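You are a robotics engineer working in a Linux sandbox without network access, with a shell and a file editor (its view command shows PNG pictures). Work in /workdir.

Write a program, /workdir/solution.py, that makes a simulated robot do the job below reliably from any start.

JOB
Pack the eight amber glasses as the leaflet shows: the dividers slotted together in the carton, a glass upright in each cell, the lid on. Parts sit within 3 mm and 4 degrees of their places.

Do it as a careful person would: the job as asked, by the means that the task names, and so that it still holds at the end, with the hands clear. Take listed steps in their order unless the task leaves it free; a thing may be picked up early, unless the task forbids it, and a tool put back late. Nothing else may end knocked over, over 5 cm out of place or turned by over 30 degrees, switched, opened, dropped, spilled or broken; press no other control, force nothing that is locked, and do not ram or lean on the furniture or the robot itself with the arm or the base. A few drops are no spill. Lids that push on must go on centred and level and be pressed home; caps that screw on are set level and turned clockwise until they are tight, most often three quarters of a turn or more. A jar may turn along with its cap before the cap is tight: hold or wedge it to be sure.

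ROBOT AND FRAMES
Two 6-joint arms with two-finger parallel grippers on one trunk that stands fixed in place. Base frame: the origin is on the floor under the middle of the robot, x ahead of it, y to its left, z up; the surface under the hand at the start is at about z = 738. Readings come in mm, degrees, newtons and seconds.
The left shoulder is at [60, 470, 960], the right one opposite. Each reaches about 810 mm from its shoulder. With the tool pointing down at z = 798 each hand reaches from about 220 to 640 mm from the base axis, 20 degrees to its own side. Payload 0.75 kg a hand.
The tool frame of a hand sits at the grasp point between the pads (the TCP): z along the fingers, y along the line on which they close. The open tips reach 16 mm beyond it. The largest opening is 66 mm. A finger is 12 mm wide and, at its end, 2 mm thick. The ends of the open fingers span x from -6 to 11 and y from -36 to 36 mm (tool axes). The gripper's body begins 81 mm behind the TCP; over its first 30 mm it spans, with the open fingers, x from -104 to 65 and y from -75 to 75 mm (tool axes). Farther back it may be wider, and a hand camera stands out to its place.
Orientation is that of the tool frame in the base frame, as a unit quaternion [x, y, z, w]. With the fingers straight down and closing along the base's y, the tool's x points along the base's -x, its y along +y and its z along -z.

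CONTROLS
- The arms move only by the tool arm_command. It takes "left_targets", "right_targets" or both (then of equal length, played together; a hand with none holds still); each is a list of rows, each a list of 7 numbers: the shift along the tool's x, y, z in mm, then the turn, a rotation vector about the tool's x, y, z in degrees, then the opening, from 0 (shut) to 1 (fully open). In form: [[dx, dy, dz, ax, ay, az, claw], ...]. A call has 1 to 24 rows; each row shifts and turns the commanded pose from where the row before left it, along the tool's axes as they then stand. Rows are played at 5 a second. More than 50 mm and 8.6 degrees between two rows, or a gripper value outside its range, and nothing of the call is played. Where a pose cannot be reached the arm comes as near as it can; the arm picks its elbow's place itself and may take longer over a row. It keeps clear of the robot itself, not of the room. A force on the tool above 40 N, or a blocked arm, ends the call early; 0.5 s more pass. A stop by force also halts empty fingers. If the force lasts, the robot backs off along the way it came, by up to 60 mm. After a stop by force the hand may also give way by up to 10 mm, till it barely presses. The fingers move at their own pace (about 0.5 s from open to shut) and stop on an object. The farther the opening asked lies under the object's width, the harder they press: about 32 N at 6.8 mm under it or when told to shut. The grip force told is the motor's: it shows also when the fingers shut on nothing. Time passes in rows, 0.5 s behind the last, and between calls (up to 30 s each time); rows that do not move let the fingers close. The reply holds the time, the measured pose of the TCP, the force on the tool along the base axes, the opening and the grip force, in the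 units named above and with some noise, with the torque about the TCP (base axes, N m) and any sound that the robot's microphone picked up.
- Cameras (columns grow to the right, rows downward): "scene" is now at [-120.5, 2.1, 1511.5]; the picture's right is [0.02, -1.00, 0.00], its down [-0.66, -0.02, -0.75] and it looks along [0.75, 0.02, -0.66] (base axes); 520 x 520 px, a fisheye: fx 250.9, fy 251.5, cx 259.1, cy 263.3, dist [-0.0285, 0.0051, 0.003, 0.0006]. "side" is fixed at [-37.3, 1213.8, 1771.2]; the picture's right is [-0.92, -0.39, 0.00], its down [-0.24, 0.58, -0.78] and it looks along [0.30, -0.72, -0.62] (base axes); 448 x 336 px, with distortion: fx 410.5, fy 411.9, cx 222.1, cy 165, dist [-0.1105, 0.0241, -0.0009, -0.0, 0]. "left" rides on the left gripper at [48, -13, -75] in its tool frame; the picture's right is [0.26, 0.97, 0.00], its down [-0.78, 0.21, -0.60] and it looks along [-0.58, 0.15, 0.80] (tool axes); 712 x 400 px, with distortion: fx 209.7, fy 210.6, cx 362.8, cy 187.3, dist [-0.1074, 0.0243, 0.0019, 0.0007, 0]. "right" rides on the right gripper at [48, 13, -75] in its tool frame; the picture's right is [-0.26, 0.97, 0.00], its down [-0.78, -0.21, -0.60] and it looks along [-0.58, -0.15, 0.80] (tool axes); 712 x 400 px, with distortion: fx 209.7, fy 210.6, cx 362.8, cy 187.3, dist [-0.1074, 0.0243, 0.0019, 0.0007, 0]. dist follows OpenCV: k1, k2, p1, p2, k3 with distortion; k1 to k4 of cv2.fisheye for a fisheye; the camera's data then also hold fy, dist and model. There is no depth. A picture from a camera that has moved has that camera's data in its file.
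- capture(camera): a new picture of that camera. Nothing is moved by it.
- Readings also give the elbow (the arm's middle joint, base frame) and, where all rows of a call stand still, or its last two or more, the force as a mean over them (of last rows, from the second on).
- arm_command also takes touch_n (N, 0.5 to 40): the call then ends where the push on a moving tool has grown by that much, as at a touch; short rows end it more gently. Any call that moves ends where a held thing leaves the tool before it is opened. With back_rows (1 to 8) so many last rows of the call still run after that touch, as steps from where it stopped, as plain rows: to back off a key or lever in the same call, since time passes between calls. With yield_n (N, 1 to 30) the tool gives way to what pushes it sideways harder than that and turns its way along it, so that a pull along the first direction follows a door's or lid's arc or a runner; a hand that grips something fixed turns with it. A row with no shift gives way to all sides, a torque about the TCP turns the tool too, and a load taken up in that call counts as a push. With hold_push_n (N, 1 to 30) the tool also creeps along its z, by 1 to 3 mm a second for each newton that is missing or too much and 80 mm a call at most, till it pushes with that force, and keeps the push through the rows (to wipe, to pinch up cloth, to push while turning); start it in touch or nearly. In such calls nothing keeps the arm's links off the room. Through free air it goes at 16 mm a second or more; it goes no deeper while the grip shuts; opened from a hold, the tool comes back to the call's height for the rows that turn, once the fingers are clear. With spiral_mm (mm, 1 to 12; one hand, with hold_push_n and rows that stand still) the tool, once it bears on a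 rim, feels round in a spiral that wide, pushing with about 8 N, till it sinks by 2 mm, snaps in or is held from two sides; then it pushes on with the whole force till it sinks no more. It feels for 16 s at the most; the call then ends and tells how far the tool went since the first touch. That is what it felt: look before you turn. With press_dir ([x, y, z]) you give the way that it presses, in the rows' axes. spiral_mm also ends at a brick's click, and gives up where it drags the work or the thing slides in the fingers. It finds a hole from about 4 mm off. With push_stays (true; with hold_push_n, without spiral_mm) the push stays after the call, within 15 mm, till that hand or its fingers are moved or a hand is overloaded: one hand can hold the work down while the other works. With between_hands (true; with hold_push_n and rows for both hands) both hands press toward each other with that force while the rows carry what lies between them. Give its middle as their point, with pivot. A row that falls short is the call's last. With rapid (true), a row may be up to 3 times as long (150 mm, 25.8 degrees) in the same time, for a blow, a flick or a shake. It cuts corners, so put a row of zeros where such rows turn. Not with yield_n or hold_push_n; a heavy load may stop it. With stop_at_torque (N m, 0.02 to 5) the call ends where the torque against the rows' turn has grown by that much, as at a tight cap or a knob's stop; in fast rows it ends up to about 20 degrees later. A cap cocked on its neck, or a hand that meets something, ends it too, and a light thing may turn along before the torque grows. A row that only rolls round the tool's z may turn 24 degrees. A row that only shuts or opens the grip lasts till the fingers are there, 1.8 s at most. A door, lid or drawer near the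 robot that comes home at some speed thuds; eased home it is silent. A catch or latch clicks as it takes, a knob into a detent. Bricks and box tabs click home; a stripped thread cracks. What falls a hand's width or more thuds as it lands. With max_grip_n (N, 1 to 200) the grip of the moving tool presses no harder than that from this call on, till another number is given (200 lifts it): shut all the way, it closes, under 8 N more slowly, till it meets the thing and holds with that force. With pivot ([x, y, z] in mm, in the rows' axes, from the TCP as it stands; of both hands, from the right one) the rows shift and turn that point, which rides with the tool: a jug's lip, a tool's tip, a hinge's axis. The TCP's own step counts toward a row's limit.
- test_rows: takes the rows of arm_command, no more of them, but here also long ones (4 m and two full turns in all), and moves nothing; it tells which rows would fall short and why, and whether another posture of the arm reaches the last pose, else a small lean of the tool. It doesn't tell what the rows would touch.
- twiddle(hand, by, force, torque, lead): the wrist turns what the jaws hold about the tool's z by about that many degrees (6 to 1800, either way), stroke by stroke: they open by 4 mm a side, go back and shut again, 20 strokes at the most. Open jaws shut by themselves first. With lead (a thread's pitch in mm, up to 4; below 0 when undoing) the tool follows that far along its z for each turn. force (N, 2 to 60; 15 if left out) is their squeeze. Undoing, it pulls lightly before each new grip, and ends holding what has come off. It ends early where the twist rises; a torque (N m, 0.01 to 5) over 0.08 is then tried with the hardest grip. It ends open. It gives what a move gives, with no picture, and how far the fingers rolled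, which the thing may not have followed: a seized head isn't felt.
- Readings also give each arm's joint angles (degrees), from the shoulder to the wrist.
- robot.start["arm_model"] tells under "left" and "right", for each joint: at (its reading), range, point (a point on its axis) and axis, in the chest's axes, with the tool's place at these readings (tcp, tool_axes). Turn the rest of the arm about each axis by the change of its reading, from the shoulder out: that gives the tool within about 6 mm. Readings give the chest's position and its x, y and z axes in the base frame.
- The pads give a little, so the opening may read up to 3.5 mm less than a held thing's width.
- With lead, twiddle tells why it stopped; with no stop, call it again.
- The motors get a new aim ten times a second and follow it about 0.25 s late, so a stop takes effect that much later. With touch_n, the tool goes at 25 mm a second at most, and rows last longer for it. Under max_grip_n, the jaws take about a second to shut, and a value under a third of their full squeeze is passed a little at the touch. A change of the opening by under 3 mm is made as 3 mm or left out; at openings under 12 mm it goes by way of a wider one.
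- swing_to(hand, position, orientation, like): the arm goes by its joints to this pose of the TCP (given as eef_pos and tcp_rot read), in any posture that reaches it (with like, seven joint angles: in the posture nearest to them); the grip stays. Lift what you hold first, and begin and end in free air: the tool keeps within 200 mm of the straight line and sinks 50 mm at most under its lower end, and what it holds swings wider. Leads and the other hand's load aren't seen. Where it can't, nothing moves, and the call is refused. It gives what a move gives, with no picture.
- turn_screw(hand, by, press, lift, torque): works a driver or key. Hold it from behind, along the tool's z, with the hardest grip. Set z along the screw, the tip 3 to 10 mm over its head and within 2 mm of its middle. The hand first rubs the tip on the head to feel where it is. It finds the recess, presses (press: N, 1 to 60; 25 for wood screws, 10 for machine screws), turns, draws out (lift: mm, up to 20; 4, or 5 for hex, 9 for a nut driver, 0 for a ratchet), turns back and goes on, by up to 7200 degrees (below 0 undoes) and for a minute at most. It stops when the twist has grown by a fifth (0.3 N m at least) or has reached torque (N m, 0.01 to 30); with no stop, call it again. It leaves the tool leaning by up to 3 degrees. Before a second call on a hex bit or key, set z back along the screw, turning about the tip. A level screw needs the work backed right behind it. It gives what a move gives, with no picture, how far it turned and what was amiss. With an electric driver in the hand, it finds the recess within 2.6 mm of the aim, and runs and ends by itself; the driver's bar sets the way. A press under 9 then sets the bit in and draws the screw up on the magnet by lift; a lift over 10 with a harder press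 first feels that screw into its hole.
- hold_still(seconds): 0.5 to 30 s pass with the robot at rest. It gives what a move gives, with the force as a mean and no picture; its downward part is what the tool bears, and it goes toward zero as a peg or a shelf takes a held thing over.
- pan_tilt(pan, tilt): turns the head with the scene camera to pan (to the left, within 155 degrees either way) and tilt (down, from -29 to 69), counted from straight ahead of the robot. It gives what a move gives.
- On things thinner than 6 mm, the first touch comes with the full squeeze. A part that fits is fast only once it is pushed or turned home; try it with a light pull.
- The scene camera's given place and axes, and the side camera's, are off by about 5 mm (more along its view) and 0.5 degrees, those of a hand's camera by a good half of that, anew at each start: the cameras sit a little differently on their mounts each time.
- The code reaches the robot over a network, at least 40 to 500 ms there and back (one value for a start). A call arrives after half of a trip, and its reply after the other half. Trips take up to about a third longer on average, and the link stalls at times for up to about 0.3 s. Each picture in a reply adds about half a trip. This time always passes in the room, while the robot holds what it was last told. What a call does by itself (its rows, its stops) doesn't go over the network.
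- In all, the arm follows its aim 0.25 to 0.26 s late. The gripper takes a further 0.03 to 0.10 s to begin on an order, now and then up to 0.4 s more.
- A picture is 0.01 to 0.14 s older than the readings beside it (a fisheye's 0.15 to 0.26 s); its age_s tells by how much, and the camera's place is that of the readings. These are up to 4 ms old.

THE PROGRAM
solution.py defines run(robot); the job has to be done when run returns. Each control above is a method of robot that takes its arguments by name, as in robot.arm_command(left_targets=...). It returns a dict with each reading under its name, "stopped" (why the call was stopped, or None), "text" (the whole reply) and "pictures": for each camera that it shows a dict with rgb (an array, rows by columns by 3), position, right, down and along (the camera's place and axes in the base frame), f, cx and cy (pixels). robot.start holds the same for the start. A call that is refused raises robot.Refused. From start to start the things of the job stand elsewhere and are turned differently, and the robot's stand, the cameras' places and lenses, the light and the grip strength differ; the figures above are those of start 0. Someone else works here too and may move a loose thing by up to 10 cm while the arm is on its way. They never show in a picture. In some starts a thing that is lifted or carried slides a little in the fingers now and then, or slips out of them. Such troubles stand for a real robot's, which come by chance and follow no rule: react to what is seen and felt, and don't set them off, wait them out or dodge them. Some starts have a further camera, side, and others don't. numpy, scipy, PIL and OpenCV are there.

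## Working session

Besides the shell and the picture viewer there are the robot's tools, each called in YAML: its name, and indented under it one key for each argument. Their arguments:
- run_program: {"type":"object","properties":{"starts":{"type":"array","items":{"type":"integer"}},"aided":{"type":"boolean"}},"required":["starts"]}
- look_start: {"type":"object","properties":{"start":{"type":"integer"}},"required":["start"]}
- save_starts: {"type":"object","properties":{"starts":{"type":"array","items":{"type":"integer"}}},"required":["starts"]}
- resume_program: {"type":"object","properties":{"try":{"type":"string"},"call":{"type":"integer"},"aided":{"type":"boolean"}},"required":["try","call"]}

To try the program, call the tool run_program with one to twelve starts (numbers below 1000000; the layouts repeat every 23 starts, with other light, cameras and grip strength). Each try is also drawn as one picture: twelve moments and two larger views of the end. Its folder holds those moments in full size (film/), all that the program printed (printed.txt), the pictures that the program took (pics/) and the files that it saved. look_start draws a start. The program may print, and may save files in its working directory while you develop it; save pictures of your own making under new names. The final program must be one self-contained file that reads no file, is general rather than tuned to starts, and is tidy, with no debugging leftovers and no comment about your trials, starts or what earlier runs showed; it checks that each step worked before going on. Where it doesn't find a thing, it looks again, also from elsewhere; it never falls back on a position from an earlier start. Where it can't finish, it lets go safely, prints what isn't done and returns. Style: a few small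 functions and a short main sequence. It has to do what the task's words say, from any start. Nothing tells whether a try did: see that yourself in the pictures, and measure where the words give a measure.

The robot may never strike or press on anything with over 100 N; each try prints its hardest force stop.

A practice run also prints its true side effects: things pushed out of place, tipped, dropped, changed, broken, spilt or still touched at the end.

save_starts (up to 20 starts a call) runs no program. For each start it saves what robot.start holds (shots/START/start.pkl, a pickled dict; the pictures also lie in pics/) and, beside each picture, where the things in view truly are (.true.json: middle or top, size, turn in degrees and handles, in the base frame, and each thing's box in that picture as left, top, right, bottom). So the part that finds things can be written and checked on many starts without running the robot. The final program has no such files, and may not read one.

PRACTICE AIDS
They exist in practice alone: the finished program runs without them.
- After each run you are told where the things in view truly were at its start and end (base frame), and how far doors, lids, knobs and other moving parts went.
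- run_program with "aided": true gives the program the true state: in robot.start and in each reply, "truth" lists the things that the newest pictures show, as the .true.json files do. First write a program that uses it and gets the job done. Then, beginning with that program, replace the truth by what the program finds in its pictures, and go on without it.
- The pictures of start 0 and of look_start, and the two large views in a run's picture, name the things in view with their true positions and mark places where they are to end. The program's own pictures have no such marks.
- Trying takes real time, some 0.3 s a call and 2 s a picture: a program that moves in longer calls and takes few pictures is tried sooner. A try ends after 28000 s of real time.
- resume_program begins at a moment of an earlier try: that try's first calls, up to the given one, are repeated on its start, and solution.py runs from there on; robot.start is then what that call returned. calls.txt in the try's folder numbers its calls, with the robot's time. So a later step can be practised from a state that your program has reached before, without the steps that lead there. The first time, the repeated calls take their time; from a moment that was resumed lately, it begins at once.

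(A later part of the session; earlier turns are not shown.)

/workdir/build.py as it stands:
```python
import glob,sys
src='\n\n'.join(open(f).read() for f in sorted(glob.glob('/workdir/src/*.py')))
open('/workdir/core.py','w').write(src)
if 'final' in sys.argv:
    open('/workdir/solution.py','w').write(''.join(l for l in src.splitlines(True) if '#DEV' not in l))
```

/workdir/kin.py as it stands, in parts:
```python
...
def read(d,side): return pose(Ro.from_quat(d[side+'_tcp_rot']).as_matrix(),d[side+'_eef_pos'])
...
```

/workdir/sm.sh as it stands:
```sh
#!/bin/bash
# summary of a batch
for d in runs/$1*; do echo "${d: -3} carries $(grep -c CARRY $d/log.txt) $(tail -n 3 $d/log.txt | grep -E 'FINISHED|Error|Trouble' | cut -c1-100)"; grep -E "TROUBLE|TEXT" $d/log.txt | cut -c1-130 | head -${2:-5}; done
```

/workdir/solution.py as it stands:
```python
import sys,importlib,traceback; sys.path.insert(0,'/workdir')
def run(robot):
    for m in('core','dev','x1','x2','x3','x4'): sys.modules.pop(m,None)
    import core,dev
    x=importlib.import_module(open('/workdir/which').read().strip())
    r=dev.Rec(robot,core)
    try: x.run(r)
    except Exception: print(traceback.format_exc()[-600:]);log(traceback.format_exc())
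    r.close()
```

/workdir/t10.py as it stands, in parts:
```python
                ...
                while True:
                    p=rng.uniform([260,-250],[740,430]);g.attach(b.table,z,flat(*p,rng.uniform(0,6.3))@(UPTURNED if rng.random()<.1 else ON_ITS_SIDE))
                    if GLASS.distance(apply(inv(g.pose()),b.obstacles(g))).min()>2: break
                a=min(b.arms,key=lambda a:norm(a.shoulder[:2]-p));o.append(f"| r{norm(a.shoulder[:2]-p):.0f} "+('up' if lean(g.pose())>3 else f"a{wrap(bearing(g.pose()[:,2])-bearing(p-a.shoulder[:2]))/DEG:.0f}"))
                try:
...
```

run_program:
  starts: [330,331,332,333,334,335,336,337,338,339,340,341]
  aided: true

```text
start 330: the program ran to its end; ended at 1361 s after 604 calls; force stops 0; side effects: none; picture: runs/035_start330/film.png
truly, at the start (base frame, mm): glassware carton middle [473.0, 14.0, 764.0], turned 1.0 degrees; long divider middle [546.0, -257.0, 768.0], turned 1.0 degrees; short divider middle [545.0, -161.0, 768.0], turned 1.0 degrees; short divider middle [545.0, -193.0, 768.0], turned 1.0 degrees; short divider middle [546.0, -225.0, 768.0], turned 1.0 degrees; amber glass middle [335.0, 381.0, 774.0], turned 77.0 degrees; amber glass middle [358.0, 251.0, 774.0], turned -149.0 degrees; amber glass middle [458.0, 170.0, 774.0], turned -74.0 degrees; amber glass middle [647.0, 126.0, 774.0], turned -4.0 degrees; amber glass middle [640.0, 310.0, 774.0], turned 77.0 degrees; amber glass middle [582.0, 228.0, 774.0], turned -179.0 degrees; amber glass middle [519.0, 316.0, 774.0], turned -166.0 degrees; amber glass middle [555.0, 167.0, 774.0], turned 87.0 degrees; carton lid middle [576.0, -407.0, 779.0], turned 174.0 degrees
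truly, at the end (base frame, mm): glassware carton middle [319.0, -57.0, 764.0], turned 90.0 degrees; long divider middle [319.0, -57.0, 764.0], turned 90.0 degrees; short divider middle [318.0, -117.0, 764.0], turned 0.0 degrees; short divider middle [319.0, -56.0, 764.0], turned 0.0 degrees; short divider middle [319.0, 4.0, 764.0], turned 0.0 degrees; amber glass middle [288.0, 35.0, 778.0], turned 48.0 degrees; amber glass middle [287.0, -27.0, 778.0], turned -148.0 degrees; amber glass middle [348.0, -26.0, 778.0], turned -85.0 degrees; amber glass middle [347.0, -146.0, 778.0], turned -31.0 degrees; amber glass middle [348.0, -86.0, 778.0], turned 40.0 degrees; amber glass middle [288.0, -147.0, 778.0], turned -169.0 degrees; amber glass middle [348.0, 33.0, 778.0], turned 155.0 degrees; amber glass middle [288.0, -87.0, 778.0], turned 57.0 degrees; carton lid middle [319.0, -56.0, 807.0], turned -90.0 degrees; arrow block middle [504.0, 507.0, 763.0], turned -90.0 degrees; letter f block middle [509.0, 586.0, 763.0], turned -97.0 degrees
Trying again: the left arm was stopped: stopped in row 6 (left hand): the held thing left the tool; the commanded pose is now the measured one.
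The glasses are packed.

start 331: the program ran to its end; ended at 1250 s after 569 calls; force stops 0; side effects: none; picture: runs/035_start331/film.png
truly, at the start (base frame, mm): glassware carton middle [581.0, -108.0, 779.0], turned -168.0 degrees; long divider middle [547.0, -328.0, 783.0], turned 2.0 degrees; short divider middle [544.0, -233.0, 783.0], turned 2.0 degrees; short divider middle [545.0, -264.0, 783.0], turned 2.0 degrees; short divider middle [546.0, -296.0, 783.0], turned 2.0 degrees; amber glass middle [425.0, 359.0, 789.0], turned 17.0 degrees; amber glass middle [504.0, 123.0, 789.0], turned -37.0 degrees; amber glass middle [722.0, 292.0, 789.0], turned -125.0 degrees; amber glass middle [552.0, 26.0, 789.0], turned -91.0 degrees; amber glass middle [565.0, 281.0, 789.0], turned -154.0 degrees; amber glass middle [627.0, 194.0, 789.0], turned -118.0 degrees; amber glass middle [645.0, 105.0, 789.0], turned 88.0 degrees; amber glass middle [324.0, 71.0, 789.0], turned 50.0 degrees; carton lid middle [468.0, -527.0, 794.0], turned 52.0 degrees; arrow block middle [448.0, 445.0, 778.0], turned -83.0 degrees; slotted block middle [546.0, -280.0, 760.0], turned 2.0 degrees
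truly, at the end (base frame, mm): glassware carton middle [309.0, -108.0, 779.0], turned -90.0 degrees; long divider middle [309.0, -107.0, 779.0], turned 89.0 degrees; short divider middle [310.0, -107.0, 779.0], turned -1.0 degrees; short divider middle [310.0, -47.0, 779.0], turned -1.0 degrees; amber glass middle [279.0, -77.0, 793.0], turned -3.0 degrees; amber glass middle [340.0, -18.0, 793.0], turned -58.0 degrees; amber glass middle [339.0, -197.0, 793.0], turned -145.0 degrees; amber glass middle [340.0, -78.0, 793.0], turned -97.0 degrees; amber glass middle [279.0, -138.0, 793.0], turned -153.0 degrees; amber glass middle [280.0, -199.0, 793.0], turned -179.0 degrees; amber glass middle [339.0, -138.0, 793.0], turned 82.0 degrees; amber glass middle [278.0, -18.0, 793.0], turned 33.0 degrees; carton lid middle [310.0, -107.0, 822.0], turned 90.0 degrees; arrow block middle [448.0, 445.0, 778.0], turned -83.0 degrees; letter f block middle [445.0, 525.0, 778.0], turned -91.0 degrees; letter o block middle [442.0, 604.0, 778.0], turned -89.0 degrees
Trying again: the right arm was stopped: stopped in row 4 (right hand): the held thing left the tool; the commanded pose is now the measured one.
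Trying again: the right arm was stopped: stopped in row 4 (right hand): the held thing left the tool; the commanded pose is now the measured one.
The glasses are packed.

start 332: the program ran to its end; ended at 976 s after 483 calls; force stops 0; side effects: none; picture: runs/035_start332/film.png
truly, at the start (base frame, mm): glassware carton middle [431.0, -88.0, 764.0], turned -8.0 degrees; long divider middle [525.0, -335.0, 768.0], turned 4.0 degrees; short divider middle [519.0, -239.0, 768.0], turned 4.0 degrees; short divider middle [521.0, -271.0, 768.0], turned 4.0 degrees; short divider middle [523.0, -303.0, 768.0], turned 4.0 degrees; amber glass middle [638.0, 45.0, 774.0], turned -18.0 degrees; amber glass middle [567.0, 139.0, 774.0], turned -140.0 degrees; amber glass middle [467.0, 160.0, 774.0], turned -82.0 degrees; amber glass middle [493.0, 84.0, 774.0], turned 128.0 degrees; amber glass middle [583.0, 239.0, 774.0], turned 19.0 degrees; amber glass middle [655.0, 166.0, 774.0], turned 133.0 degrees; amber glass middle [644.0, -95.0, 774.0], turned 95.0 degrees; amber glass middle [406.0, 313.0, 774.0], turned -14.0 degrees; carton lid middle [619.0, -504.0, 779.0], turned -158.0 degrees; arrow block middle [477.0, 426.0, 763.0], turned -85.0 degrees; letter u block middle [587.0, 427.0, 763.0], turned -94.0 degrees
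truly, at the end (base frame, mm): glassware carton middle [321.0, -59.0, 764.0], turned 90.0 degrees; long divider middle [322.0, -60.0, 764.0], turned 89.0 degrees; short divider middle [321.0, -60.0, 764.0], turned -1.0 degrees; short divider middle [322.0, 0.0, 764.0], turned -1.0 degrees; short divider middle [321.0, -119.0, 764.0], turned 0.0 degrees; amber glass middle [352.0, -30.0, 778.0], turned -108.0 degrees; amber glass middle [351.0, -90.0, 778.0], turned -151.0 degrees; amber glass middle [289.0, -88.0, 778.0], turned -72.0 degrees; amber glass middle [291.0, -148.0, 778.0], turned 109.0 degrees; amber glass middle [351.0, 31.0, 778.0], turned -23.0 degrees; amber glass middle [351.0, -151.0, 778.0], turned 93.0 degrees; amber glass middle [293.0, 30.0, 778.0], turned 69.0 degrees; amber glass middle [290.0, -29.0, 778.0], turned -46.0 degrees; carton lid middle [322.0, -58.0, 807.0], turned -91.0 degrees; arrow block middle [477.0, 426.0, 763.0], turned -85.0 degrees; letter f block middle [476.0, 506.0, 763.0], turned -92.0 degrees
The glasses are packed.

start 333: the program ran to its end; ended at 1178 s after 568 calls; force stops 0; side effects: none; picture: runs/035_start333/film.png
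truly, at the start (base frame, mm): glassware carton middle [425.0, -46.0, 778.0], turned 103.0 degrees; long divider middle [577.0, -366.0, 782.0], turned -3.0 degrees; short divider middle [582.0, -270.0, 782.0], turned -3.0 degrees; short divider middle [581.0, -302.0, 782.0], turned -3.0 degrees; short divider middle [579.0, -334.0, 782.0], turned -3.0 degrees; amber glass middle [575.0, -194.0, 788.0], turned 30.0 degrees; amber glass middle [455.0, 175.0, 788.0], turned -48.0 degrees; amber glass middle [332.0, 297.0, 788.0], turned 172.0 degrees; amber glass middle [531.0, 134.0, 788.0], turned -6.0 degrees; amber glass middle [611.0, 299.0, 788.0], turned 22.0 degrees; amber glass middle [291.0, 170.0, 788.0], turned 10.0 degrees; amber glass middle [603.0, -44.0, 788.0], turned 50.0 degrees; amber glass middle [533.0, 214.0, 788.0], turned 52.0 degrees; carton lid middle [487.0, -571.0, 793.0], turned -76.0 degrees; arrow block middle [394.0, 401.0, 777.0], turned -79.0 degrees; letter u block middle [503.0, 414.0, 777.0], turned -88.0 degrees
truly, at the end (base frame, mm): glassware carton middle [314.0, -63.0, 778.0], turned 90.0 degrees; long divider middle [314.0, -63.0, 778.0], turned 90.0 degrees; short divider middle [314.0, -63.0, 778.0], turned 0.0 degrees; short divider middle [314.0, -123.0, 778.0], turned 0.0 degrees; short divider middle [315.0, -3.0, 778.0], turned 0.0 degrees; amber glass middle [342.0, 27.0, 792.0], turned 50.0 degrees; amber glass middle [283.0, -94.0, 792.0], turned -38.0 degrees; amber glass middle [285.0, 28.0, 792.0], turned 71.0 degrees; amber glass middle [343.0, -94.0, 792.0], turned -10.0 degrees; amber glass middle [344.0, -154.0, 792.0], turned 12.0 degrees; amber glass middle [283.0, -32.0, 792.0], turned 23.0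 degrees; amber glass middle [343.0, -33.0, 792.0], turned -21.0 degrees; amber glass middle [283.0, -153.0, 792.0], turned -8.0 degrees; carton lid middle [314.0, -62.0, 821.0], turned 90.0 degrees; letter f block middle [385.0, 480.0, 777.0], turned -86.0 degrees; arrow block middle [394.0, 401.0, 777.0], turned -79.0 degrees
The glasses are packed.

start 334: the program ran to its end; ended at 1128 s after 523 calls; force stops 0; side effects: none; picture: runs/035_start334/film.png
truly, at the start (base frame, mm): glassware carton middle [508.0, -178.0, 767.0], turned -174.0 degrees; long divider middle [449.0, -429.0, 771.0], turned 6.0 degrees; short divider middle [439.0, -333.0, 771.0], turned 6.0 degrees; short divider middle [442.0, -365.0, 771.0], turned 6.0 degrees; short divider middle [446.0, -397.0, 771.0], turned 6.0 degrees; amber glass middle [566.0, 193.0, 777.0], turned 28.0 degrees; amber glass middle [345.0, 300.0, 777.0], turned -151.0 degrees; amber glass middle [508.0, 284.0, 777.0], turned -171.0 degrees; amber glass middle [714.0, 161.0, 777.0], turned 165.0 degrees; amber glass middle [490.0, 113.0, 777.0], turned -99.0 degrees; amber glass middle [296.0, 12.0, 777.0], turned 91.0 degrees; amber glass middle [442.0, 215.0, 777.0], turned 11.0 degrees; amber glass middle [368.0, -60.0, 777.0], turned 48.0 degrees; carton lid middle [530.0, -575.0, 782.0], turned 162.0 degrees; slotted block middle [444.0, -381.0, 748.0], turned 6.0 degrees; arrow block middle [415.0, 366.0, 766.0], turned -84.0 degrees
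truly, at the end (base frame, mm): glassware carton middle [371.0, -93.0, 767.0], turned -120.0 degrees; long divider middle [370.0, -93.0, 767.0], turned 60.0 degrees; short divider middle [370.0, -93.0, 767.0], turned -31.0 degrees; short divider middle [401.0, -41.0, 767.0], turned -31.0 degrees; short divider middle [340.0, -144.0, 767.0], turned -30.0 degrees; amber glass middle [411.0, -82.0, 781.0], turned -1.0 degrees; amber glass middle [391.0, 0.0, 781.0], turned 159.0 degrees; amber glass middle [299.0, -153.0, 781.0], turned 179.0 degrees; amber glass middle [351.0, -186.0, 781.0], turned 114.0 degrees; amber glass middle [380.0, -133.0, 781.0], turned -169.0 degrees; amber glass middle [442.0, -30.0, 781.0], turned 70.0 degrees; amber glass middle [329.0, -103.0, 781.0], turned -19.0 degrees; amber glass middle [359.0, -51.0, 781.0], turned 68.0 degrees; carton lid middle [370.0, -92.0, 810.0], turned -120.0 degrees; letter f block middle [413.0, 446.0, 766.0], turned -92.0 degrees; letter o block middle [411.0, 526.0, 766.0], turned -90.0 degrees
The glasses are packed.

start 335: the program ran to its end; ended at 1113 s after 511 calls; force stops 0; side effects: none; picture: runs/035_start335/film.png
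truly, at the start (base frame, mm): glassware carton middle [492.0, 13.0, 777.0], turned -91.0 degrees; long divider middle [435.0, -274.0, 781.0], turned 14.0 degrees; short divider middle [412.0, -181.0, 781.0], turned 14.0 degrees; short divider middle [420.0, -212.0, 781.0], turned 14.0 degrees; short divider middle [428.0, -243.0, 781.0], turned 14.0 degrees; amber glass middle [652.0, -151.0, 787.0], turned -131.0 degrees; amber glass middle [612.0, 55.0, 787.0], turned 27.0 degrees; amber glass middle [375.0, 334.0, 787.0], turned -11.0 degrees; amber glass middle [335.0, 60.0, 787.0], turned 163.0 degrees; amber glass middle [434.0, 210.0, 787.0], turned -99.0 degrees; amber glass middle [584.0, 342.0, 787.0], turned 64.0 degrees; amber glass middle [486.0, 440.0, 787.0], turned 27.0 degrees; amber glass middle [292.0, 217.0, 787.0], turned -55.0 degrees; carton lid middle [527.0, -467.0, 792.0], turned 66.0 degrees; slotted block middle [424.0, -228.0, 758.0], turned 14.0 degrees; arrow block middle [449.0, 514.0, 776.0], turned -86.0 degrees
truly, at the end (base frame, mm): glassware carton middle [386.0, -64.0, 777.0], turned -163.0 degrees; long divider middle [385.0, -64.0, 777.0], turned 17.0 degrees; short divider middle [386.0, -64.0, 777.0], turned 107.0 degrees; short divider middle [328.0, -81.0, 777.0], turned 107.0 degrees; short divider middle [442.0, -47.0, 777.0], turned 107.0 degrees; amber glass middle [308.0, -118.0, 791.0], turned -174.0 degrees; amber glass middle [480.0, -67.0, 791.0], turned 36.0 degrees; amber glass middle [347.0, -43.0, 791.0], turned -35.0 degrees; amber glass middle [464.0, -9.0, 791.0], turned 175.0 degrees; amber glass middle [366.0, -101.0, 791.0], turned -152.0 degrees; amber glass middle [423.0, -84.0, 791.0],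 turned 51.0 degrees; amber glass middle [407.0, -27.0, 791.0], turned 3.0 degrees; amber glass middle [291.0, -60.0, 791.0], turned -116.0 degrees; carton lid middle [386.0, -64.0, 820.0], turned 16.0 degrees; arrow block middle [449.0, 514.0, 776.0], turned -86.0 degrees; letter f block middle [451.0, 594.0, 776.0], turned -94.0 degrees
Trying again: a part is not where it should be.
The glasses are packed.

start 336: the program ran to its end; ended at 1105 s after 492 calls; force stops 0; side effects: none; picture: runs/035_start336/film.png
truly, at the start (base frame, mm): glassware carton middle [463.0, 36.0, 763.0], turned 91.0 degrees; long divider middle [633.0, -241.0, 767.0], turned 3.0 degrees; short divider middle [629.0, -145.0, 767.0], turned 3.0 degrees; short divider middle [630.0, -177.0, 767.0], turned 3.0 degrees; short divider middle [632.0, -209.0, 767.0], turned 3.0 degrees; amber glass middle [441.0, 261.0, 773.0], turned 138.0 degrees; amber glass middle [378.0, 421.0, 773.0], turned -154.0 degrees; amber glass middle [455.0, 376.0, 773.0], turned -69.0 degrees; amber glass middle [326.0, 95.0, 773.0], turned 153.0 degrees; amber glass middle [329.0, 196.0, 773.0], turned -84.0 degrees; amber glass middle [604.0, 221.0, 773.0], turned 129.0 degrees; amber glass middle [589.0, 351.0, 773.0], turned -120.0 degrees; amber glass middle [605.0, 145.0, 773.0], turned -80.0 degrees; carton lid middle [628.0, -368.0, 778.0], turned -12.0 degrees; slotted block middle [631.0, -193.0, 744.0], turned 3.0 degrees; arrow block middle [449.0, 523.0, 762.0], turned -88.0 degrees
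truly, at the end (base frame, mm): glassware carton middle [324.0, -92.0, 763.0], turned 88.0 degrees; long divider middle [324.0, -94.0, 763.0], turned 88.0 degrees; short divider middle [326.0, -34.0, 763.0], turned 178.0 degrees; short divider middle [322.0, -153.0, 763.0], turned 178.0 degrees; short divider middle [324.0, -93.0, 763.0], turned -2.0 degrees; amber glass middle [290.0, -181.0, 777.0], turned 17.0 degrees; amber glass middle [296.0, -1.0, 777.0], turned 165.0 degrees; amber glass middle [292.0, -121.0, 777.0], turned -72.0 degrees; amber glass middle [357.0, -2.0, 777.0], turned 141.0 degrees; amber glass middle [294.0, -61.0, 777.0], turned -85.0 degrees; amber glass middle [351.0, -183.0, 777.0], turned 127.0 degrees; amber glass middle [354.0, -62.0, 777.0], turned -171.0 degrees; amber glass middle [354.0, -124.0, 777.0], turned -101.0 degrees; carton lid middle [325.0, -91.0, 806.0], turned 88.0 degrees; arrow block middle [449.0, 523.0, 762.0], turned -88.0 degrees; letter f block middle [453.0, 603.0, 762.0], turned -96.0 degrees
Trying again: a part is not where it should be.
The glasses are packed.

start 337: the program ran to its end; ended at 1073 s after 529 calls; force stops 0; side effects: none; picture: runs/035_start337/film.png
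truly, at the start (base frame, mm): glassware carton middle [530.0, -105.0, 776.0], turned 6.0 degrees; long divider middle [611.0, -363.0, 780.0], turned -8.0 degrees; short divider middle [625.0, -268.0, 780.0], turned -8.0 degrees; short divider middle [621.0, -300.0, 780.0], turned -8.0 degrees; short divider middle [616.0, -332.0, 780.0], turned -8.0 degrees; amber glass middle [323.0, -64.0, 786.0], turned -99.0 degrees; amber glass middle [574.0, 101.0, 786.0], turned 21.0 degrees; amber glass middle [451.0, 93.0, 786.0], turned -138.0 degrees; amber glass middle [478.0, 10.0, 786.0], turned 123.0 degrees; amber glass middle [458.0, 218.0, 786.0], turned 24.0 degrees; amber glass middle [596.0, 232.0, 786.0], turned 129.0 degrees; amber glass middle [303.0, 37.0, 786.0], turned 42.0 degrees; amber glass middle [357.0, 275.0, 786.0], turned 3.0 degrees; carton lid middle [545.0, -524.0, 791.0], turned -163.0 degrees; arrow block middle [405.0, 376.0, 775.0], turned -80.0 degrees; letter u block middle [515.0, 388.0, 775.0], turned -89.0 degrees
truly, at the end (base frame, mm): glassware carton middle [314.0, -57.0, 776.0], turned 90.0 degrees; long divider middle [314.0, -57.0, 776.0], turned 90.0 degrees; short divider middle [315.0, 3.0, 776.0], turned 0.0 degrees; short divider middle [314.0, -117.0, 776.0], turned 0.0 degrees; short divider middle [314.0, -57.0, 776.0], turned 0.0 degrees; amber glass middle [344.0, -147.0, 790.0], turned 20.0 degrees; amber glass middle [284.0, -147.0, 790.0], turned -148.0 degrees; amber glass middle [343.0, -27.0, 790.0], turned 127.0 degrees; amber glass middle [344.0, 34.0, 790.0], turned -6.0 degrees; amber glass middle [343.0, -86.0, 790.0], turned 85.0 degrees; amber glass middle [284.0, -86.0, 790.0], turned 47.0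 degrees; amber glass middle [284.0, -27.0, 790.0], turned -17.0 degrees; carton lid middle [315.0, -57.0, 819.0], turned -90.0 degrees; letter f block middle [397.0, 456.0, 775.0], turned -87.0 degrees; letter o block middle [389.0, 535.0, 775.0], turned -86.0 degrees; arrow block middle [405.0, 376.0, 775.0], turned -80.0 degrees
The glasses are packed.

start 338: the program ran to its end; ended at 1025 s after 501 calls; force stops 0; side effects: none; picture: runs/035_start338/film.png
truly, at the start (base frame, mm): glassware carton middle [426.0, 14.0, 767.0], turned 8.0 degrees; long divider middle [612.0, -297.0, 771.0], turned 9.0 degrees; short divider middle [596.0, -203.0, 771.0], turned 9.0 degrees; short divider middle [602.0, -234.0, 771.0], turned 9.0 degrees; short divider middle [607.0, -266.0, 771.0], turned 9.0 degrees; amber glass middle [714.0, -122.0, 777.0], turned 117.0 degrees; amber glass middle [453.0, 321.0, 777.0], turned 174.0 degrees; amber glass middle [325.0, 174.0, 777.0], turned 66.0 degrees; amber glass middle [526.0, 295.0, 777.0], turned 143.0 degrees; amber glass middle [629.0, 194.0, 777.0], turned -158.0 degrees; amber glass middle [651.0, 336.0, 777.0], turned -92.0 degrees; amber glass middle [609.0, -89.0, 777.0], turned 78.0 degrees; amber glass middle [320.0, 304.0, 777.0], turned -43.0 degrees; carton lid middle [469.0, -457.0, 782.0], turned 5.0 degrees; arrow block middle [423.0, 458.0, 766.0], turned -80.0 degrees; letter u block middle [532.0, 468.0, 766.0], turned -89.0 degrees
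truly, at the end (base frame, mm): glassware carton middle [319.0, -62.0, 767.0], turned 91.0 degrees; long divider middle [319.0, -63.0, 767.0], turned 91.0 degrees; short divider middle [320.0, -123.0, 767.0], turned 1.0 degrees; short divider middle [318.0, -3.0, 767.0], turned 1.0 degrees; short divider middle [319.0, -63.0, 767.0], turned 1.0 degrees; amber glass middle [288.0, 27.0, 781.0], turned 148.0 degrees; amber glass middle [290.0, -152.0, 781.0], turned 74.0 degrees; amber glass middle [289.0, -93.0, 781.0], turned 107.0 degrees; amber glass middle [349.0, -31.0, 781.0], turned 114.0 degrees; amber glass middle [348.0, -91.0, 781.0], turned -142.0 degrees; amber glass middle [348.0, 28.0, 781.0], turned 110.0 degrees; amber glass middle [288.0, -33.0, 781.0], turned -52.0 degrees; carton lid middle [319.0, -61.0, 810.0], turned 90.0 degrees; arrow block middle [423.0, 458.0, 766.0], turned -80.0 degrees; letter f block middle [415.0, 538.0, 766.0], turned -88.0 degrees; letter o block middle [408.0, 617.0, 766.0], turned -86.0 degrees
The glasses are packed.

start 339: the program ran to its end; ended at 1288 s after 537 calls; force stops 0; side effects: none; picture: runs/035_start339/film.png
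truly, at the start (base frame, mm): glassware carton middle [507.0, 3.0, 779.0], turned -3.0 degrees; long divider middle [510.0, -258.0, 783.0], turned 2.0 degrees; short divider middle [506.0, -162.0, 783.0], turned 2.0 degrees; short divider middle [507.0, -194.0, 783.0], turned 2.0 degrees; short divider middle [509.0, -226.0, 783.0], turned 2.0 degrees; amber glass middle [657.0, 388.0, 789.0], turned 25.0 degrees; amber glass middle [594.0, 124.0, 789.0], turned 31.0 degrees; amber glass middle [297.0, 295.0, 789.0], turned 120.0 degrees; amber glass middle [440.0, 140.0, 789.0], turned 70.0 degrees; amber glass middle [684.0, 211.0, 789.0], turned -138.0 degrees; amber glass middle [507.0, 242.0, 789.0], turned -14.0 degrees; amber glass middle [530.0, 169.0, 789.0], turned 89.0 degrees; amber glass middle [341.0, 171.0, 789.0], turned -8.0 degrees; carton lid middle [539.0, -432.0, 794.0], turned -34.0 degrees; slotted block middle [508.0, -210.0, 760.0], turned 2.0 degrees; arrow block middle [472.0, 446.0, 778.0], turned -87.0 degrees
truly, at the end (base frame, mm): glassware carton middle [319.0, -55.0, 779.0], turned 90.0 degrees; long divider middle [319.0, -55.0, 779.0], turned 91.0 degrees; short divider middle [319.0, -55.0, 779.0], turned 0.0 degrees; short divider middle [318.0, 5.0, 779.0], turned 1.0 degrees; short divider middle [320.0, -115.0, 779.0], turned 0.0 degrees; amber glass middle [350.0, -85.0, 793.0], turned -25.0 degrees; amber glass middle [290.0, -145.0, 793.0], turned -9.0 degrees; amber glass middle [288.0, 35.0, 793.0], turned 120.0 degrees; amber glass middle [350.0, -25.0, 793.0], turned 70.0 degrees; amber glass middle [350.0, -144.0, 793.0], turned -177.0 degrees; amber glass middle [289.0, -86.0, 793.0], turned -3.0 degrees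; amber glass middle [288.0, -27.0, 793.0], turned 80.0 degrees; amber glass middle [348.0, 36.0, 793.0], turned -18.0 degrees; carton lid middle [320.0, -53.0, 822.0], turned 90.0 degrees; arrow block middle [472.0, 446.0, 778.0], turned -87.0 degrees; letter f block middle [475.0, 526.0, 778.0], turned -95.0 degrees
Trying again: a part is not where it should be.
The glasses are packed.

start 340: the program ran to its end; ended at 1163 s after 539 calls; force stops 0; side effects: none; picture: runs/035_start340/film.png
truly, at the start (base frame, mm): glassware carton middle [407.0, -84.0, 777.0], turned -163.0 degrees; long divider middle [535.0, -315.0, 781.0], turned -4.0 degrees; short divider middle [541.0, -219.0, 781.0], turned -4.0 degrees; short divider middle [539.0, -251.0, 781.0], turned -4.0 degrees; short divider middle [537.0, -283.0, 781.0], turned -4.0 degrees; amber glass middle [456.0, 187.0, 787.0], turned 95.0 degrees; amber glass middle [547.0, 234.0, 787.0], turned -155.0 degrees; amber glass middle [730.0, 305.0, 787.0], turned 91.0 degrees; amber glass middle [689.0, -73.0, 787.0], turned 135.0 degrees; amber glass middle [650.0, 307.0, 787.0], turned 99.0 degrees; amber glass middle [516.0, 390.0, 787.0], turned -163.0 degrees; amber glass middle [349.0, 296.0, 787.0], turned 94.0 degrees; amber glass middle [584.0, 91.0, 787.0], turned -159.0 degrees; carton lid middle [599.0, -496.0, 792.0], turned 174.0 degrees; slotted block middle [538.0, -267.0, 758.0], turned -4.0 degrees
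truly, at the end (base frame, mm): glassware carton middle [408.0, -83.0, 777.0], turned -163.0 degrees; long divider middle [408.0, -84.0, 777.0], turned 16.0 degrees; short divider middle [408.0, -84.0, 777.0], turned 107.0 degrees; short divider middle [465.0, -67.0, 777.0], turned 107.0 degrees; short divider middle [351.0, -101.0, 777.0], turned 107.0 degrees; amber glass middle [428.0, -46.0, 791.0], turned 92.0 degrees; amber glass middle [486.0, -30.0, 791.0], turned 172.0 degrees; amber glass middle [445.0, -105.0, 791.0], turned 58.0 degrees; amber glass middle [503.0, -87.0, 791.0], turned 81.0 degrees; amber glass middle [331.0, -137.0, 791.0], turned 45.0 degrees; amber glass middle [371.0, -63.0, 791.0], turned 164.0 degrees; amber glass middle [313.0, -81.0, 791.0], turned 120.0 degrees; amber glass middle [389.0, -121.0, 791.0], turned -163.0 degrees; carton lid middle [409.0, -82.0, 820.0], turned -163.0 degrees; arrow block middle [454.0, 459.0, 776.0], turned -84.0 degrees; letter f block middle [452.0, 539.0, 776.0], turned -92.0 degrees
The glasses are packed.

start 341: the program ran to its end; ended at 1308 s after 568 calls; force stops 0; side effects: none; picture: runs/035_start341/film.png
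truly, at the start (base frame, mm): glassware carton middle [489.0, -92.0, 764.0], turned -170.0 degrees; long divider middle [479.0, -329.0, 768.0], turned -13.0 degrees; short divider middle [500.0, -236.0, 768.0], turned -13.0 degrees; short divider middle [493.0, -267.0, 768.0], turned -13.0 degrees; short divider middle [486.0, -298.0, 768.0], turned -13.0 degrees; amber glass middle [755.0, 299.0, 774.0], turned -77.0 degrees; amber glass middle [454.0, 145.0, 774.0], turned -33.0 degrees; amber glass middle [380.0, 99.0, 774.0], turned -154.0 degrees; amber glass middle [391.0, 242.0, 774.0], turned 59.0 degrees; amber glass middle [618.0, 241.0, 774.0], turned -13.0 degrees; amber glass middle [311.0, 253.0, 774.0], turned -17.0 degrees; amber glass middle [534.0, 236.0, 774.0], turned 175.0 degrees; amber glass middle [529.0, 109.0, 774.0], turned 55.0 degrees; carton lid middle [667.0, -522.0, 779.0], turned 28.0 degrees; slotted block middle [489.0, -282.0, 745.0], turned -13.0 degrees; arrow block middle [462.0, 419.0, 763.0], turned -86.0 degrees
truly, at the end (base frame, mm): glassware carton middle [313.0, -86.0, 764.0], turned -89.0 degrees; long divider middle [313.0, -86.0, 764.0], turned 91.0 degrees; short divider middle [313.0, -86.0, 764.0], turned 1.0 degrees; short divider middle [312.0, -26.0, 764.0], turned 0.0 degrees; short divider middle [314.0, -146.0, 764.0], turned 1.0 degrees; amber glass middle [344.0, -176.0, 778.0], turned -139.0 degrees; amber glass middle [282.0, -57.0, 778.0], turned -34.0 degrees; amber glass middle [341.0, 5.0, 778.0], turned 29.0 degrees; amber glass middle [343.0, -116.0, 778.0], turned -44.0 degrees; amber glass middle [282.0, 4.0, 778.0], turned -17.0 degrees; amber glass middle [284.0, -176.0, 778.0],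 turned -176.0 degrees; amber glass middle [343.0, -55.0, 778.0], turned 45.0 degrees; carton lid middle [314.0, -85.0, 807.0], turned 90.0 degrees; arrow block middle [462.0, 419.0, 763.0], turned -86.0 degrees; letter f block middle [462.0, 499.0, 763.0], turned -93.0 degrees; letter o block middle [463.0, 579.0, 763.0], turned -92.0 degrees
The glasses are packed.
```

```bash
cd /workdir && export OPENBLAS_NUM_THREADS=1; ./sm.sh 035 2; for s in 331 337; do grep INSPECT runs/035_start$s/log.txt | tail -2 | cut -c1-700; done; python3 t34.py 035; cat t34.py
```

```text
330 carries 19 [604|219] FINISHED []
[24|8] TEXT ['stopped in row 6 (left hand): the held thing left the tool; the commanded pose is now the measured one'] stopped in 
[24|8] TROUBLE the left arm was stopped: stopped in row 6 (left hand): the held thing left the tool; the commanded pose is now the
331 carries 18 [569|202] FINISHED []
[24|8] TEXT ['stopped in row 4 (right hand): the held thing left the tool; the commanded pose is now the measured one'] stopped in
[24|8] TROUBLE the right arm was stopped: stopped in row 4 (right hand): the held thing left the tool; the commanded pose is now t
332 carries 14 [483|184] FINISHED []
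333 carries 17 [568|201] FINISHED []
334 carries 16 [523|193] FINISHED []
335 carries 15 [511|188] FINISHED []
[327|122] TROUBLE a part is not where it should be
336 carries 15 [492|185] FINISHED []
[20|8] TROUBLE a part is not where it should be
337 carries 16 [529|194] FINISHED []
338 carries 15 [501|186] FINISHED []
339 carries 17 [537|199] FINISHED []
[310|115] TROUBLE a part is not where it should be
340 carries 15 [539|194] FINISHED []
341 carries 16 [568|198] FINISHED []
[523|186] INSPECT l[1.7 -.3]-.4=[2 -0.]-1 s[1.8 -.1].4=[2 .1]0 s[1.7 -.3]-.2=[1 -1.1]-1 s[1.2 .3]-.4=[1 -0.]-1 g[-.1 -.8]=[-.1 -1.1] g[-.5 .2]=[-.1 .1] g[.3 -.3]=[.9 -.2] g[1 -0.]=[1.1 -.1] g[1.1 .3]=[.9 .2] g[.1 1.8]=[1.1 .8] g[.1 .7]=[1.1 1.1] g[-.8 -.4]=[-.9 .2]
[562|202] INSPECT l[1.1 -.2].0=[1 -1.]0 l[1.7 -.3]-.4=[1 -0.]-1 s[1.7 -.1].4=[2 .1]0 s[1.7 -.3]-.2=[1 -1.1]-1 s[1.2 .3]-.4=[1 -1.]-1 g[-.1 -.8]=[-.1 -1.1] g[-.5 .2]=[-.1 .1] g[.3 -.3]=[-.1 -1.2] g[1 -0.]=[1.1 -.1] g[1.1 .3]=[.9 .2] g[.1 1.8]=[.1 .8] g[.1 .7]=[.1 .1] g[-.8 -.4]=[-1 -.8]
[477|178] INSPECT l[.3 -.6]-.2=[0 0.]0 s[-.5 .1]-.3=[-1 -0.]0 s[-.2 .4].2=[0 -.1]0 s[.1 .4]-.0=[0 -.9]0 g[-.2 .1]=[0 -.1] g[-.4 1.2]=[-1 1.] g[.7 .4]=[0 1.1] g[.1 .1]=[0 0.] g[.4 1]=[0 1.] g[1 .3]=[1 1.] g[.2 .3]=[0 .9] g[-.3 .4]=[0 1.1]
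[522|194] INSPECT l[.2 -.8]-.1=[0 -1.]0 l[.3 -.6]-.2=[0 0.]0 s[-.5 .1]-.3=[0 0.]0 s[-.2 .4].2=[0 0.]0 s[.2 .4]-.0=[0 -1.]0 g[-.2 .1]=[0 0.] g[-.4 1.2]=[0 1.] g[.7 .4]=[1 -0.] g[.1 .1]=[0 -0.] g[.4 1]=[1 1.] g[1 .3]=[1 0.] g[.3 .3]=[0 0.] g[-.3 .4]=[0 1.]
330 max believed 1.2 true 2.7 | 331 max believed 1.8 true 1.3 | 332 max believed 2.0 true 2.0 | 333 max believed 1.8 true 2.6 | 334 max believed 1.8 true 3.3 | 335 max believed 1.7 true 1.9 | 336 max believed 1.9 true 1.5 | 337 max believed 1.3 true 1.4 | 338 max believed 1.2 true 1.5 | 339 max believed 1.7 true 2.1 | 340 max believed 1.3 true 1.9 | 341 max believed 0.9 true 1.3 | 
113 settle [0.61 0.7 ] down [0.92 0.76] end [0.91 0.9 ] end-down [0.81 0.7 ] tilt [0.15 0.16] z -0.36017699115044244
true-believed [0.39 0.54] within run [0.35 0.38] true [0.72 0.96]
share END>1.8,2.2 [np.float64(0.17), np.float64(0.06)]
"""Glass offsets: at 'down', at END, at last INSPECT vs truth."""
import sys,glob,re,numpy as np
np.set_printoptions(precision=2,suppress=True)
f=lambda s:np.array([float(x) for x in s.split()])
D=[];I=[]
for d in sorted(sum([glob.glob(f'runs/{a}*') for a in sys.argv[1:]],[])):
    L=open(d+'/log.txt').read().split('\n');cur=None;last=None
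    for l in L:
        if 'CARRY' in l: cur=l.split()[3];sl=int(re.search(r'slant (\d+)',l)[1]);side=l.split()[4]
        if '] down' in l: dn=f(re.search(r'down \[(.*?)\]',l)[1])
        if ' settle' in l: se=f(re.findall(r'\[([^\[|]*?)\]',l)[-1])
        if '] END' in l and cur=='glass' and 'INSPECT' and last and 's[' in last: D.append([*se[:2],*dn[:2],*f(re.search(r'END \[(.*?)\]',l)[1])[:2],sl,*dn[2:5]])
        if 'INSPECT' in l:
            last=l
    if last:
        r=[(f(a),f(b)) for a,b in re.findall(r'g\[(.*?)\]=\[(.*?)\]',last)]
        if len(r)==8:
            r=np.array(r);I.append(r);print(d[-3:],'max believed %.1f true %.1f'%tuple(np.linalg.norm(r,axis=2).max(0)),end=' | ')
D=np.array(D);I=np.array(I);print()
print(len(D),'settle',D[:,:2].std(0),'down',D[:,2:4].std(0),'end',D[:,4:6].std(0),'end-down',(D[:,4:6]-D[:,2:4]).std(0),'tilt',D[:,8:].std(0),'z',D[:,7].mean())
e=I[:,:,1]-I[:,:,0];print('true-believed',e.reshape(-1,2).std(0),'within run',(e-e.mean(1,keepdims=True)).reshape(-1,2).std(0),'true',I[:,:,1].reshape(-1,2).std(0))
print('share END>1.8,2.2',[(np.linalg.norm(D[:,4:6],axis=1)>t).mean().round(2) for t in(1.8,2.2)])
```

View /workdir/runs/035_start337/film.png

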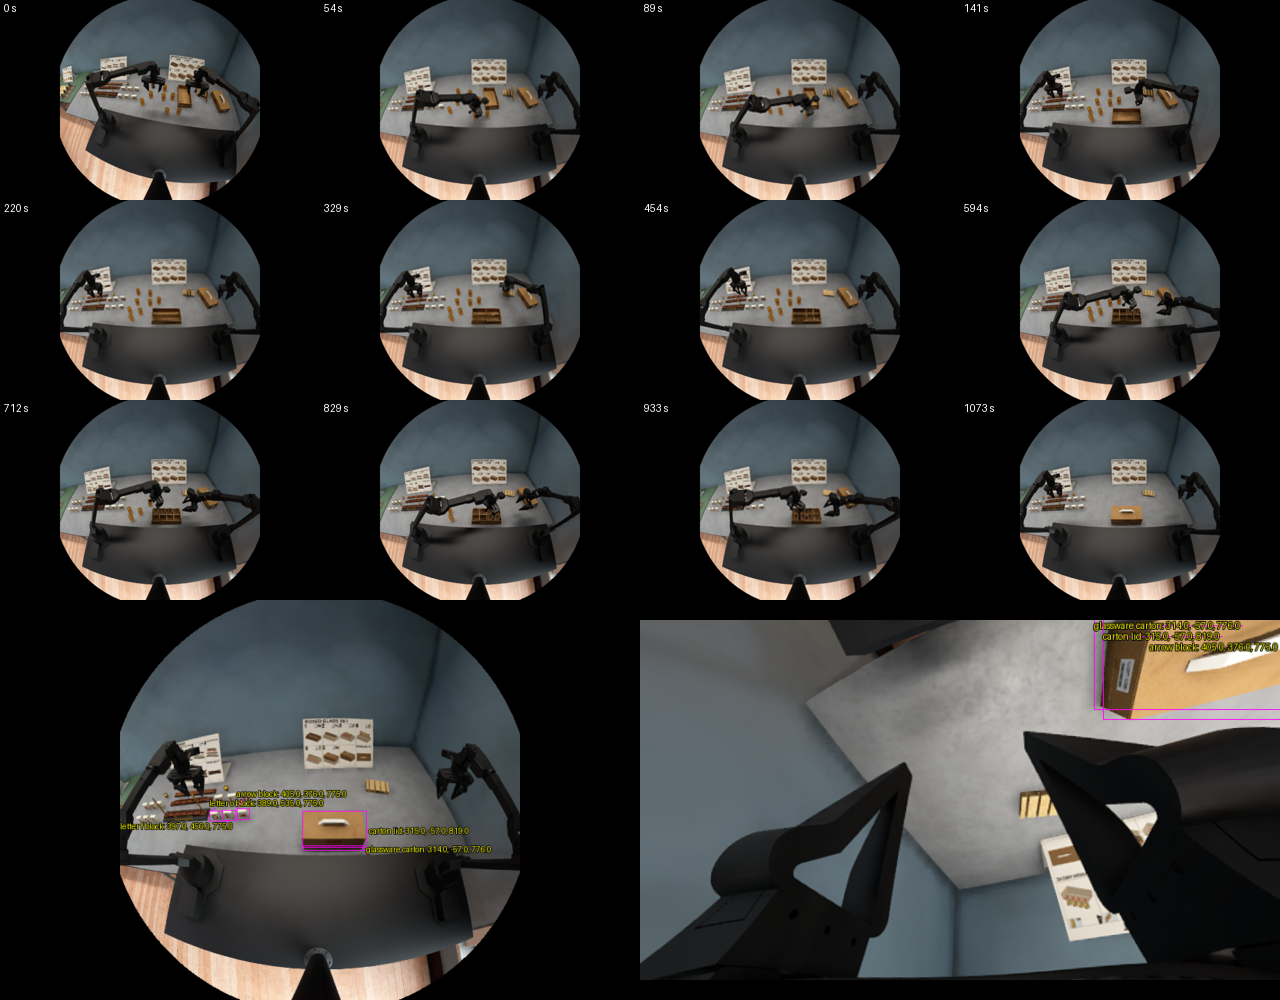

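```bash
cd /workdir && export OPENBLAS_NUM_THREADS=1; sed 's/p=rng.uniform(\[260,-250\],\[740,430\])/p=rng.uniform([210,-200],[260,300])/; s/o.append(f"| r{norm/o.append(f"| ({p[0]:.0f},{p[1]:.0f}) w{bearing(g.pose()[:,2])\/DEG:.0f} r{norm/' t10.py > t48.py; LY=1 timeout 550 python3 t48.py 0 1 2 3 4 5 6 7
```

```text
0 14s | (251,256) w-141 r286 a-93 FAIL | (237,268) w0 r269 up FAIL | (211,-138) w-118 r365 a177 Gr74:7.5
1 12s | (236,275) w52 r262 a100 Gl39:1.7 | (226,12) w-61 r487 a9 Gr59:2.8 | (237,-186) w-88 r335 a-146 Gr74:4.4
2 11s | (223,-51) w0 r450 up FAIL | (240,164) w0 r355 up Gr139:6.6 Gr34:2.3 | (224,129) w-157 r379 a-93 FAIL
3 13s | (224,124) w-109 r383 a-44 FAIL | (210,287) w108 r237 a158 FAIL | (255,93) w170 r425 a-127 FAIL
4 15s | (232,194) w-5 r325 a53 Gl64:2.0 | (258,265) w64 r286 a110 Gl34:2.1 | (245,271) w-120 r272 a-73 FAIL
5 34s | (250,204) w-174 r327 a-120 Gl89:2.6 Gl64:2.2 | (213,-8) w0 r486 up Gr124:6.2 Gr39:1.8 | (212,300) w-125 r229 a-76 Gl84:3.2 Gl64:2.2
6 10s | (210,289) w-61 r235 a-11 Gl74:3.6 | (231,243) w164 r284 a-143 FAIL | (226,241) w24 r283 a78 Gl64:2.3
7 5s | (250,34) w109 r476 a176 Gl74:6.7 | (223,23) w-178 r476 a-108 Gl64:12.2 | (221,-120) w0 r385 up Gr144:8.4 Gl39:1.8
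```

```bash
cd /workdir && rm -rf bak/src035 && cp -r src bak/src035 && python3 build.py final && cp solution.py bak/final036.py && python3 -c "
import ast,builtins
s=open('solution.py').read();t=ast.parse(s)
print(len(s.split('\n')),max(map(len,s.split('\n'))))
import solution
names={n.id for n in ast.walk(t) if isinstance(n,ast.Name) and isinstance(n.ctx,ast.Load)}
stored={n.id for n in ast.walk(t) if isinstance(n,ast.Name) and isinstance(n.ctx,ast.Store)}|{a.arg for n in ast.walk(t) if isinstance(n,ast.arguments) for a in n.args+n.kwonlyargs+[x for x in (n.vararg,n.kwarg) if x]}|{n.name for n in ast.walk(t) if isinstance(n,(ast.FunctionDef,ast.ClassDef))}
print('undefined',names-stored-set(dir(builtins))-set(dir(solution)))
attrs={n.attr for n in ast.walk(t) if isinstance(n,ast.Attribute) and isinstance(n.ctx,ast.Load)}
print('unused',stored-names-attrs)
"; grep -n "truth\|open(\|log(\|DEV\|pickle" solution.py; ls runs/026_start235 runs/026_start235/film | head -50
```

```text
1475 120
undefined {'trouble'}
unused {'run', '_'}
528:        evidence = np.log(4 * np.sqrt(abs(support * mean)) + 0.1) / (1 + 20 / share.sum())
runs/026_start235:
calls.txt
film
film.png
pics
printed.txt
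solution.py

runs/026_start235/film:
00_0s.png
01_48s.png
02_114s.png
03_176s.png
04_264s.png
05_414s.png
06_587s.png
07_700s.png
08_823s.png
09_947s.png
10_1184s.png
11_1318s.png
```

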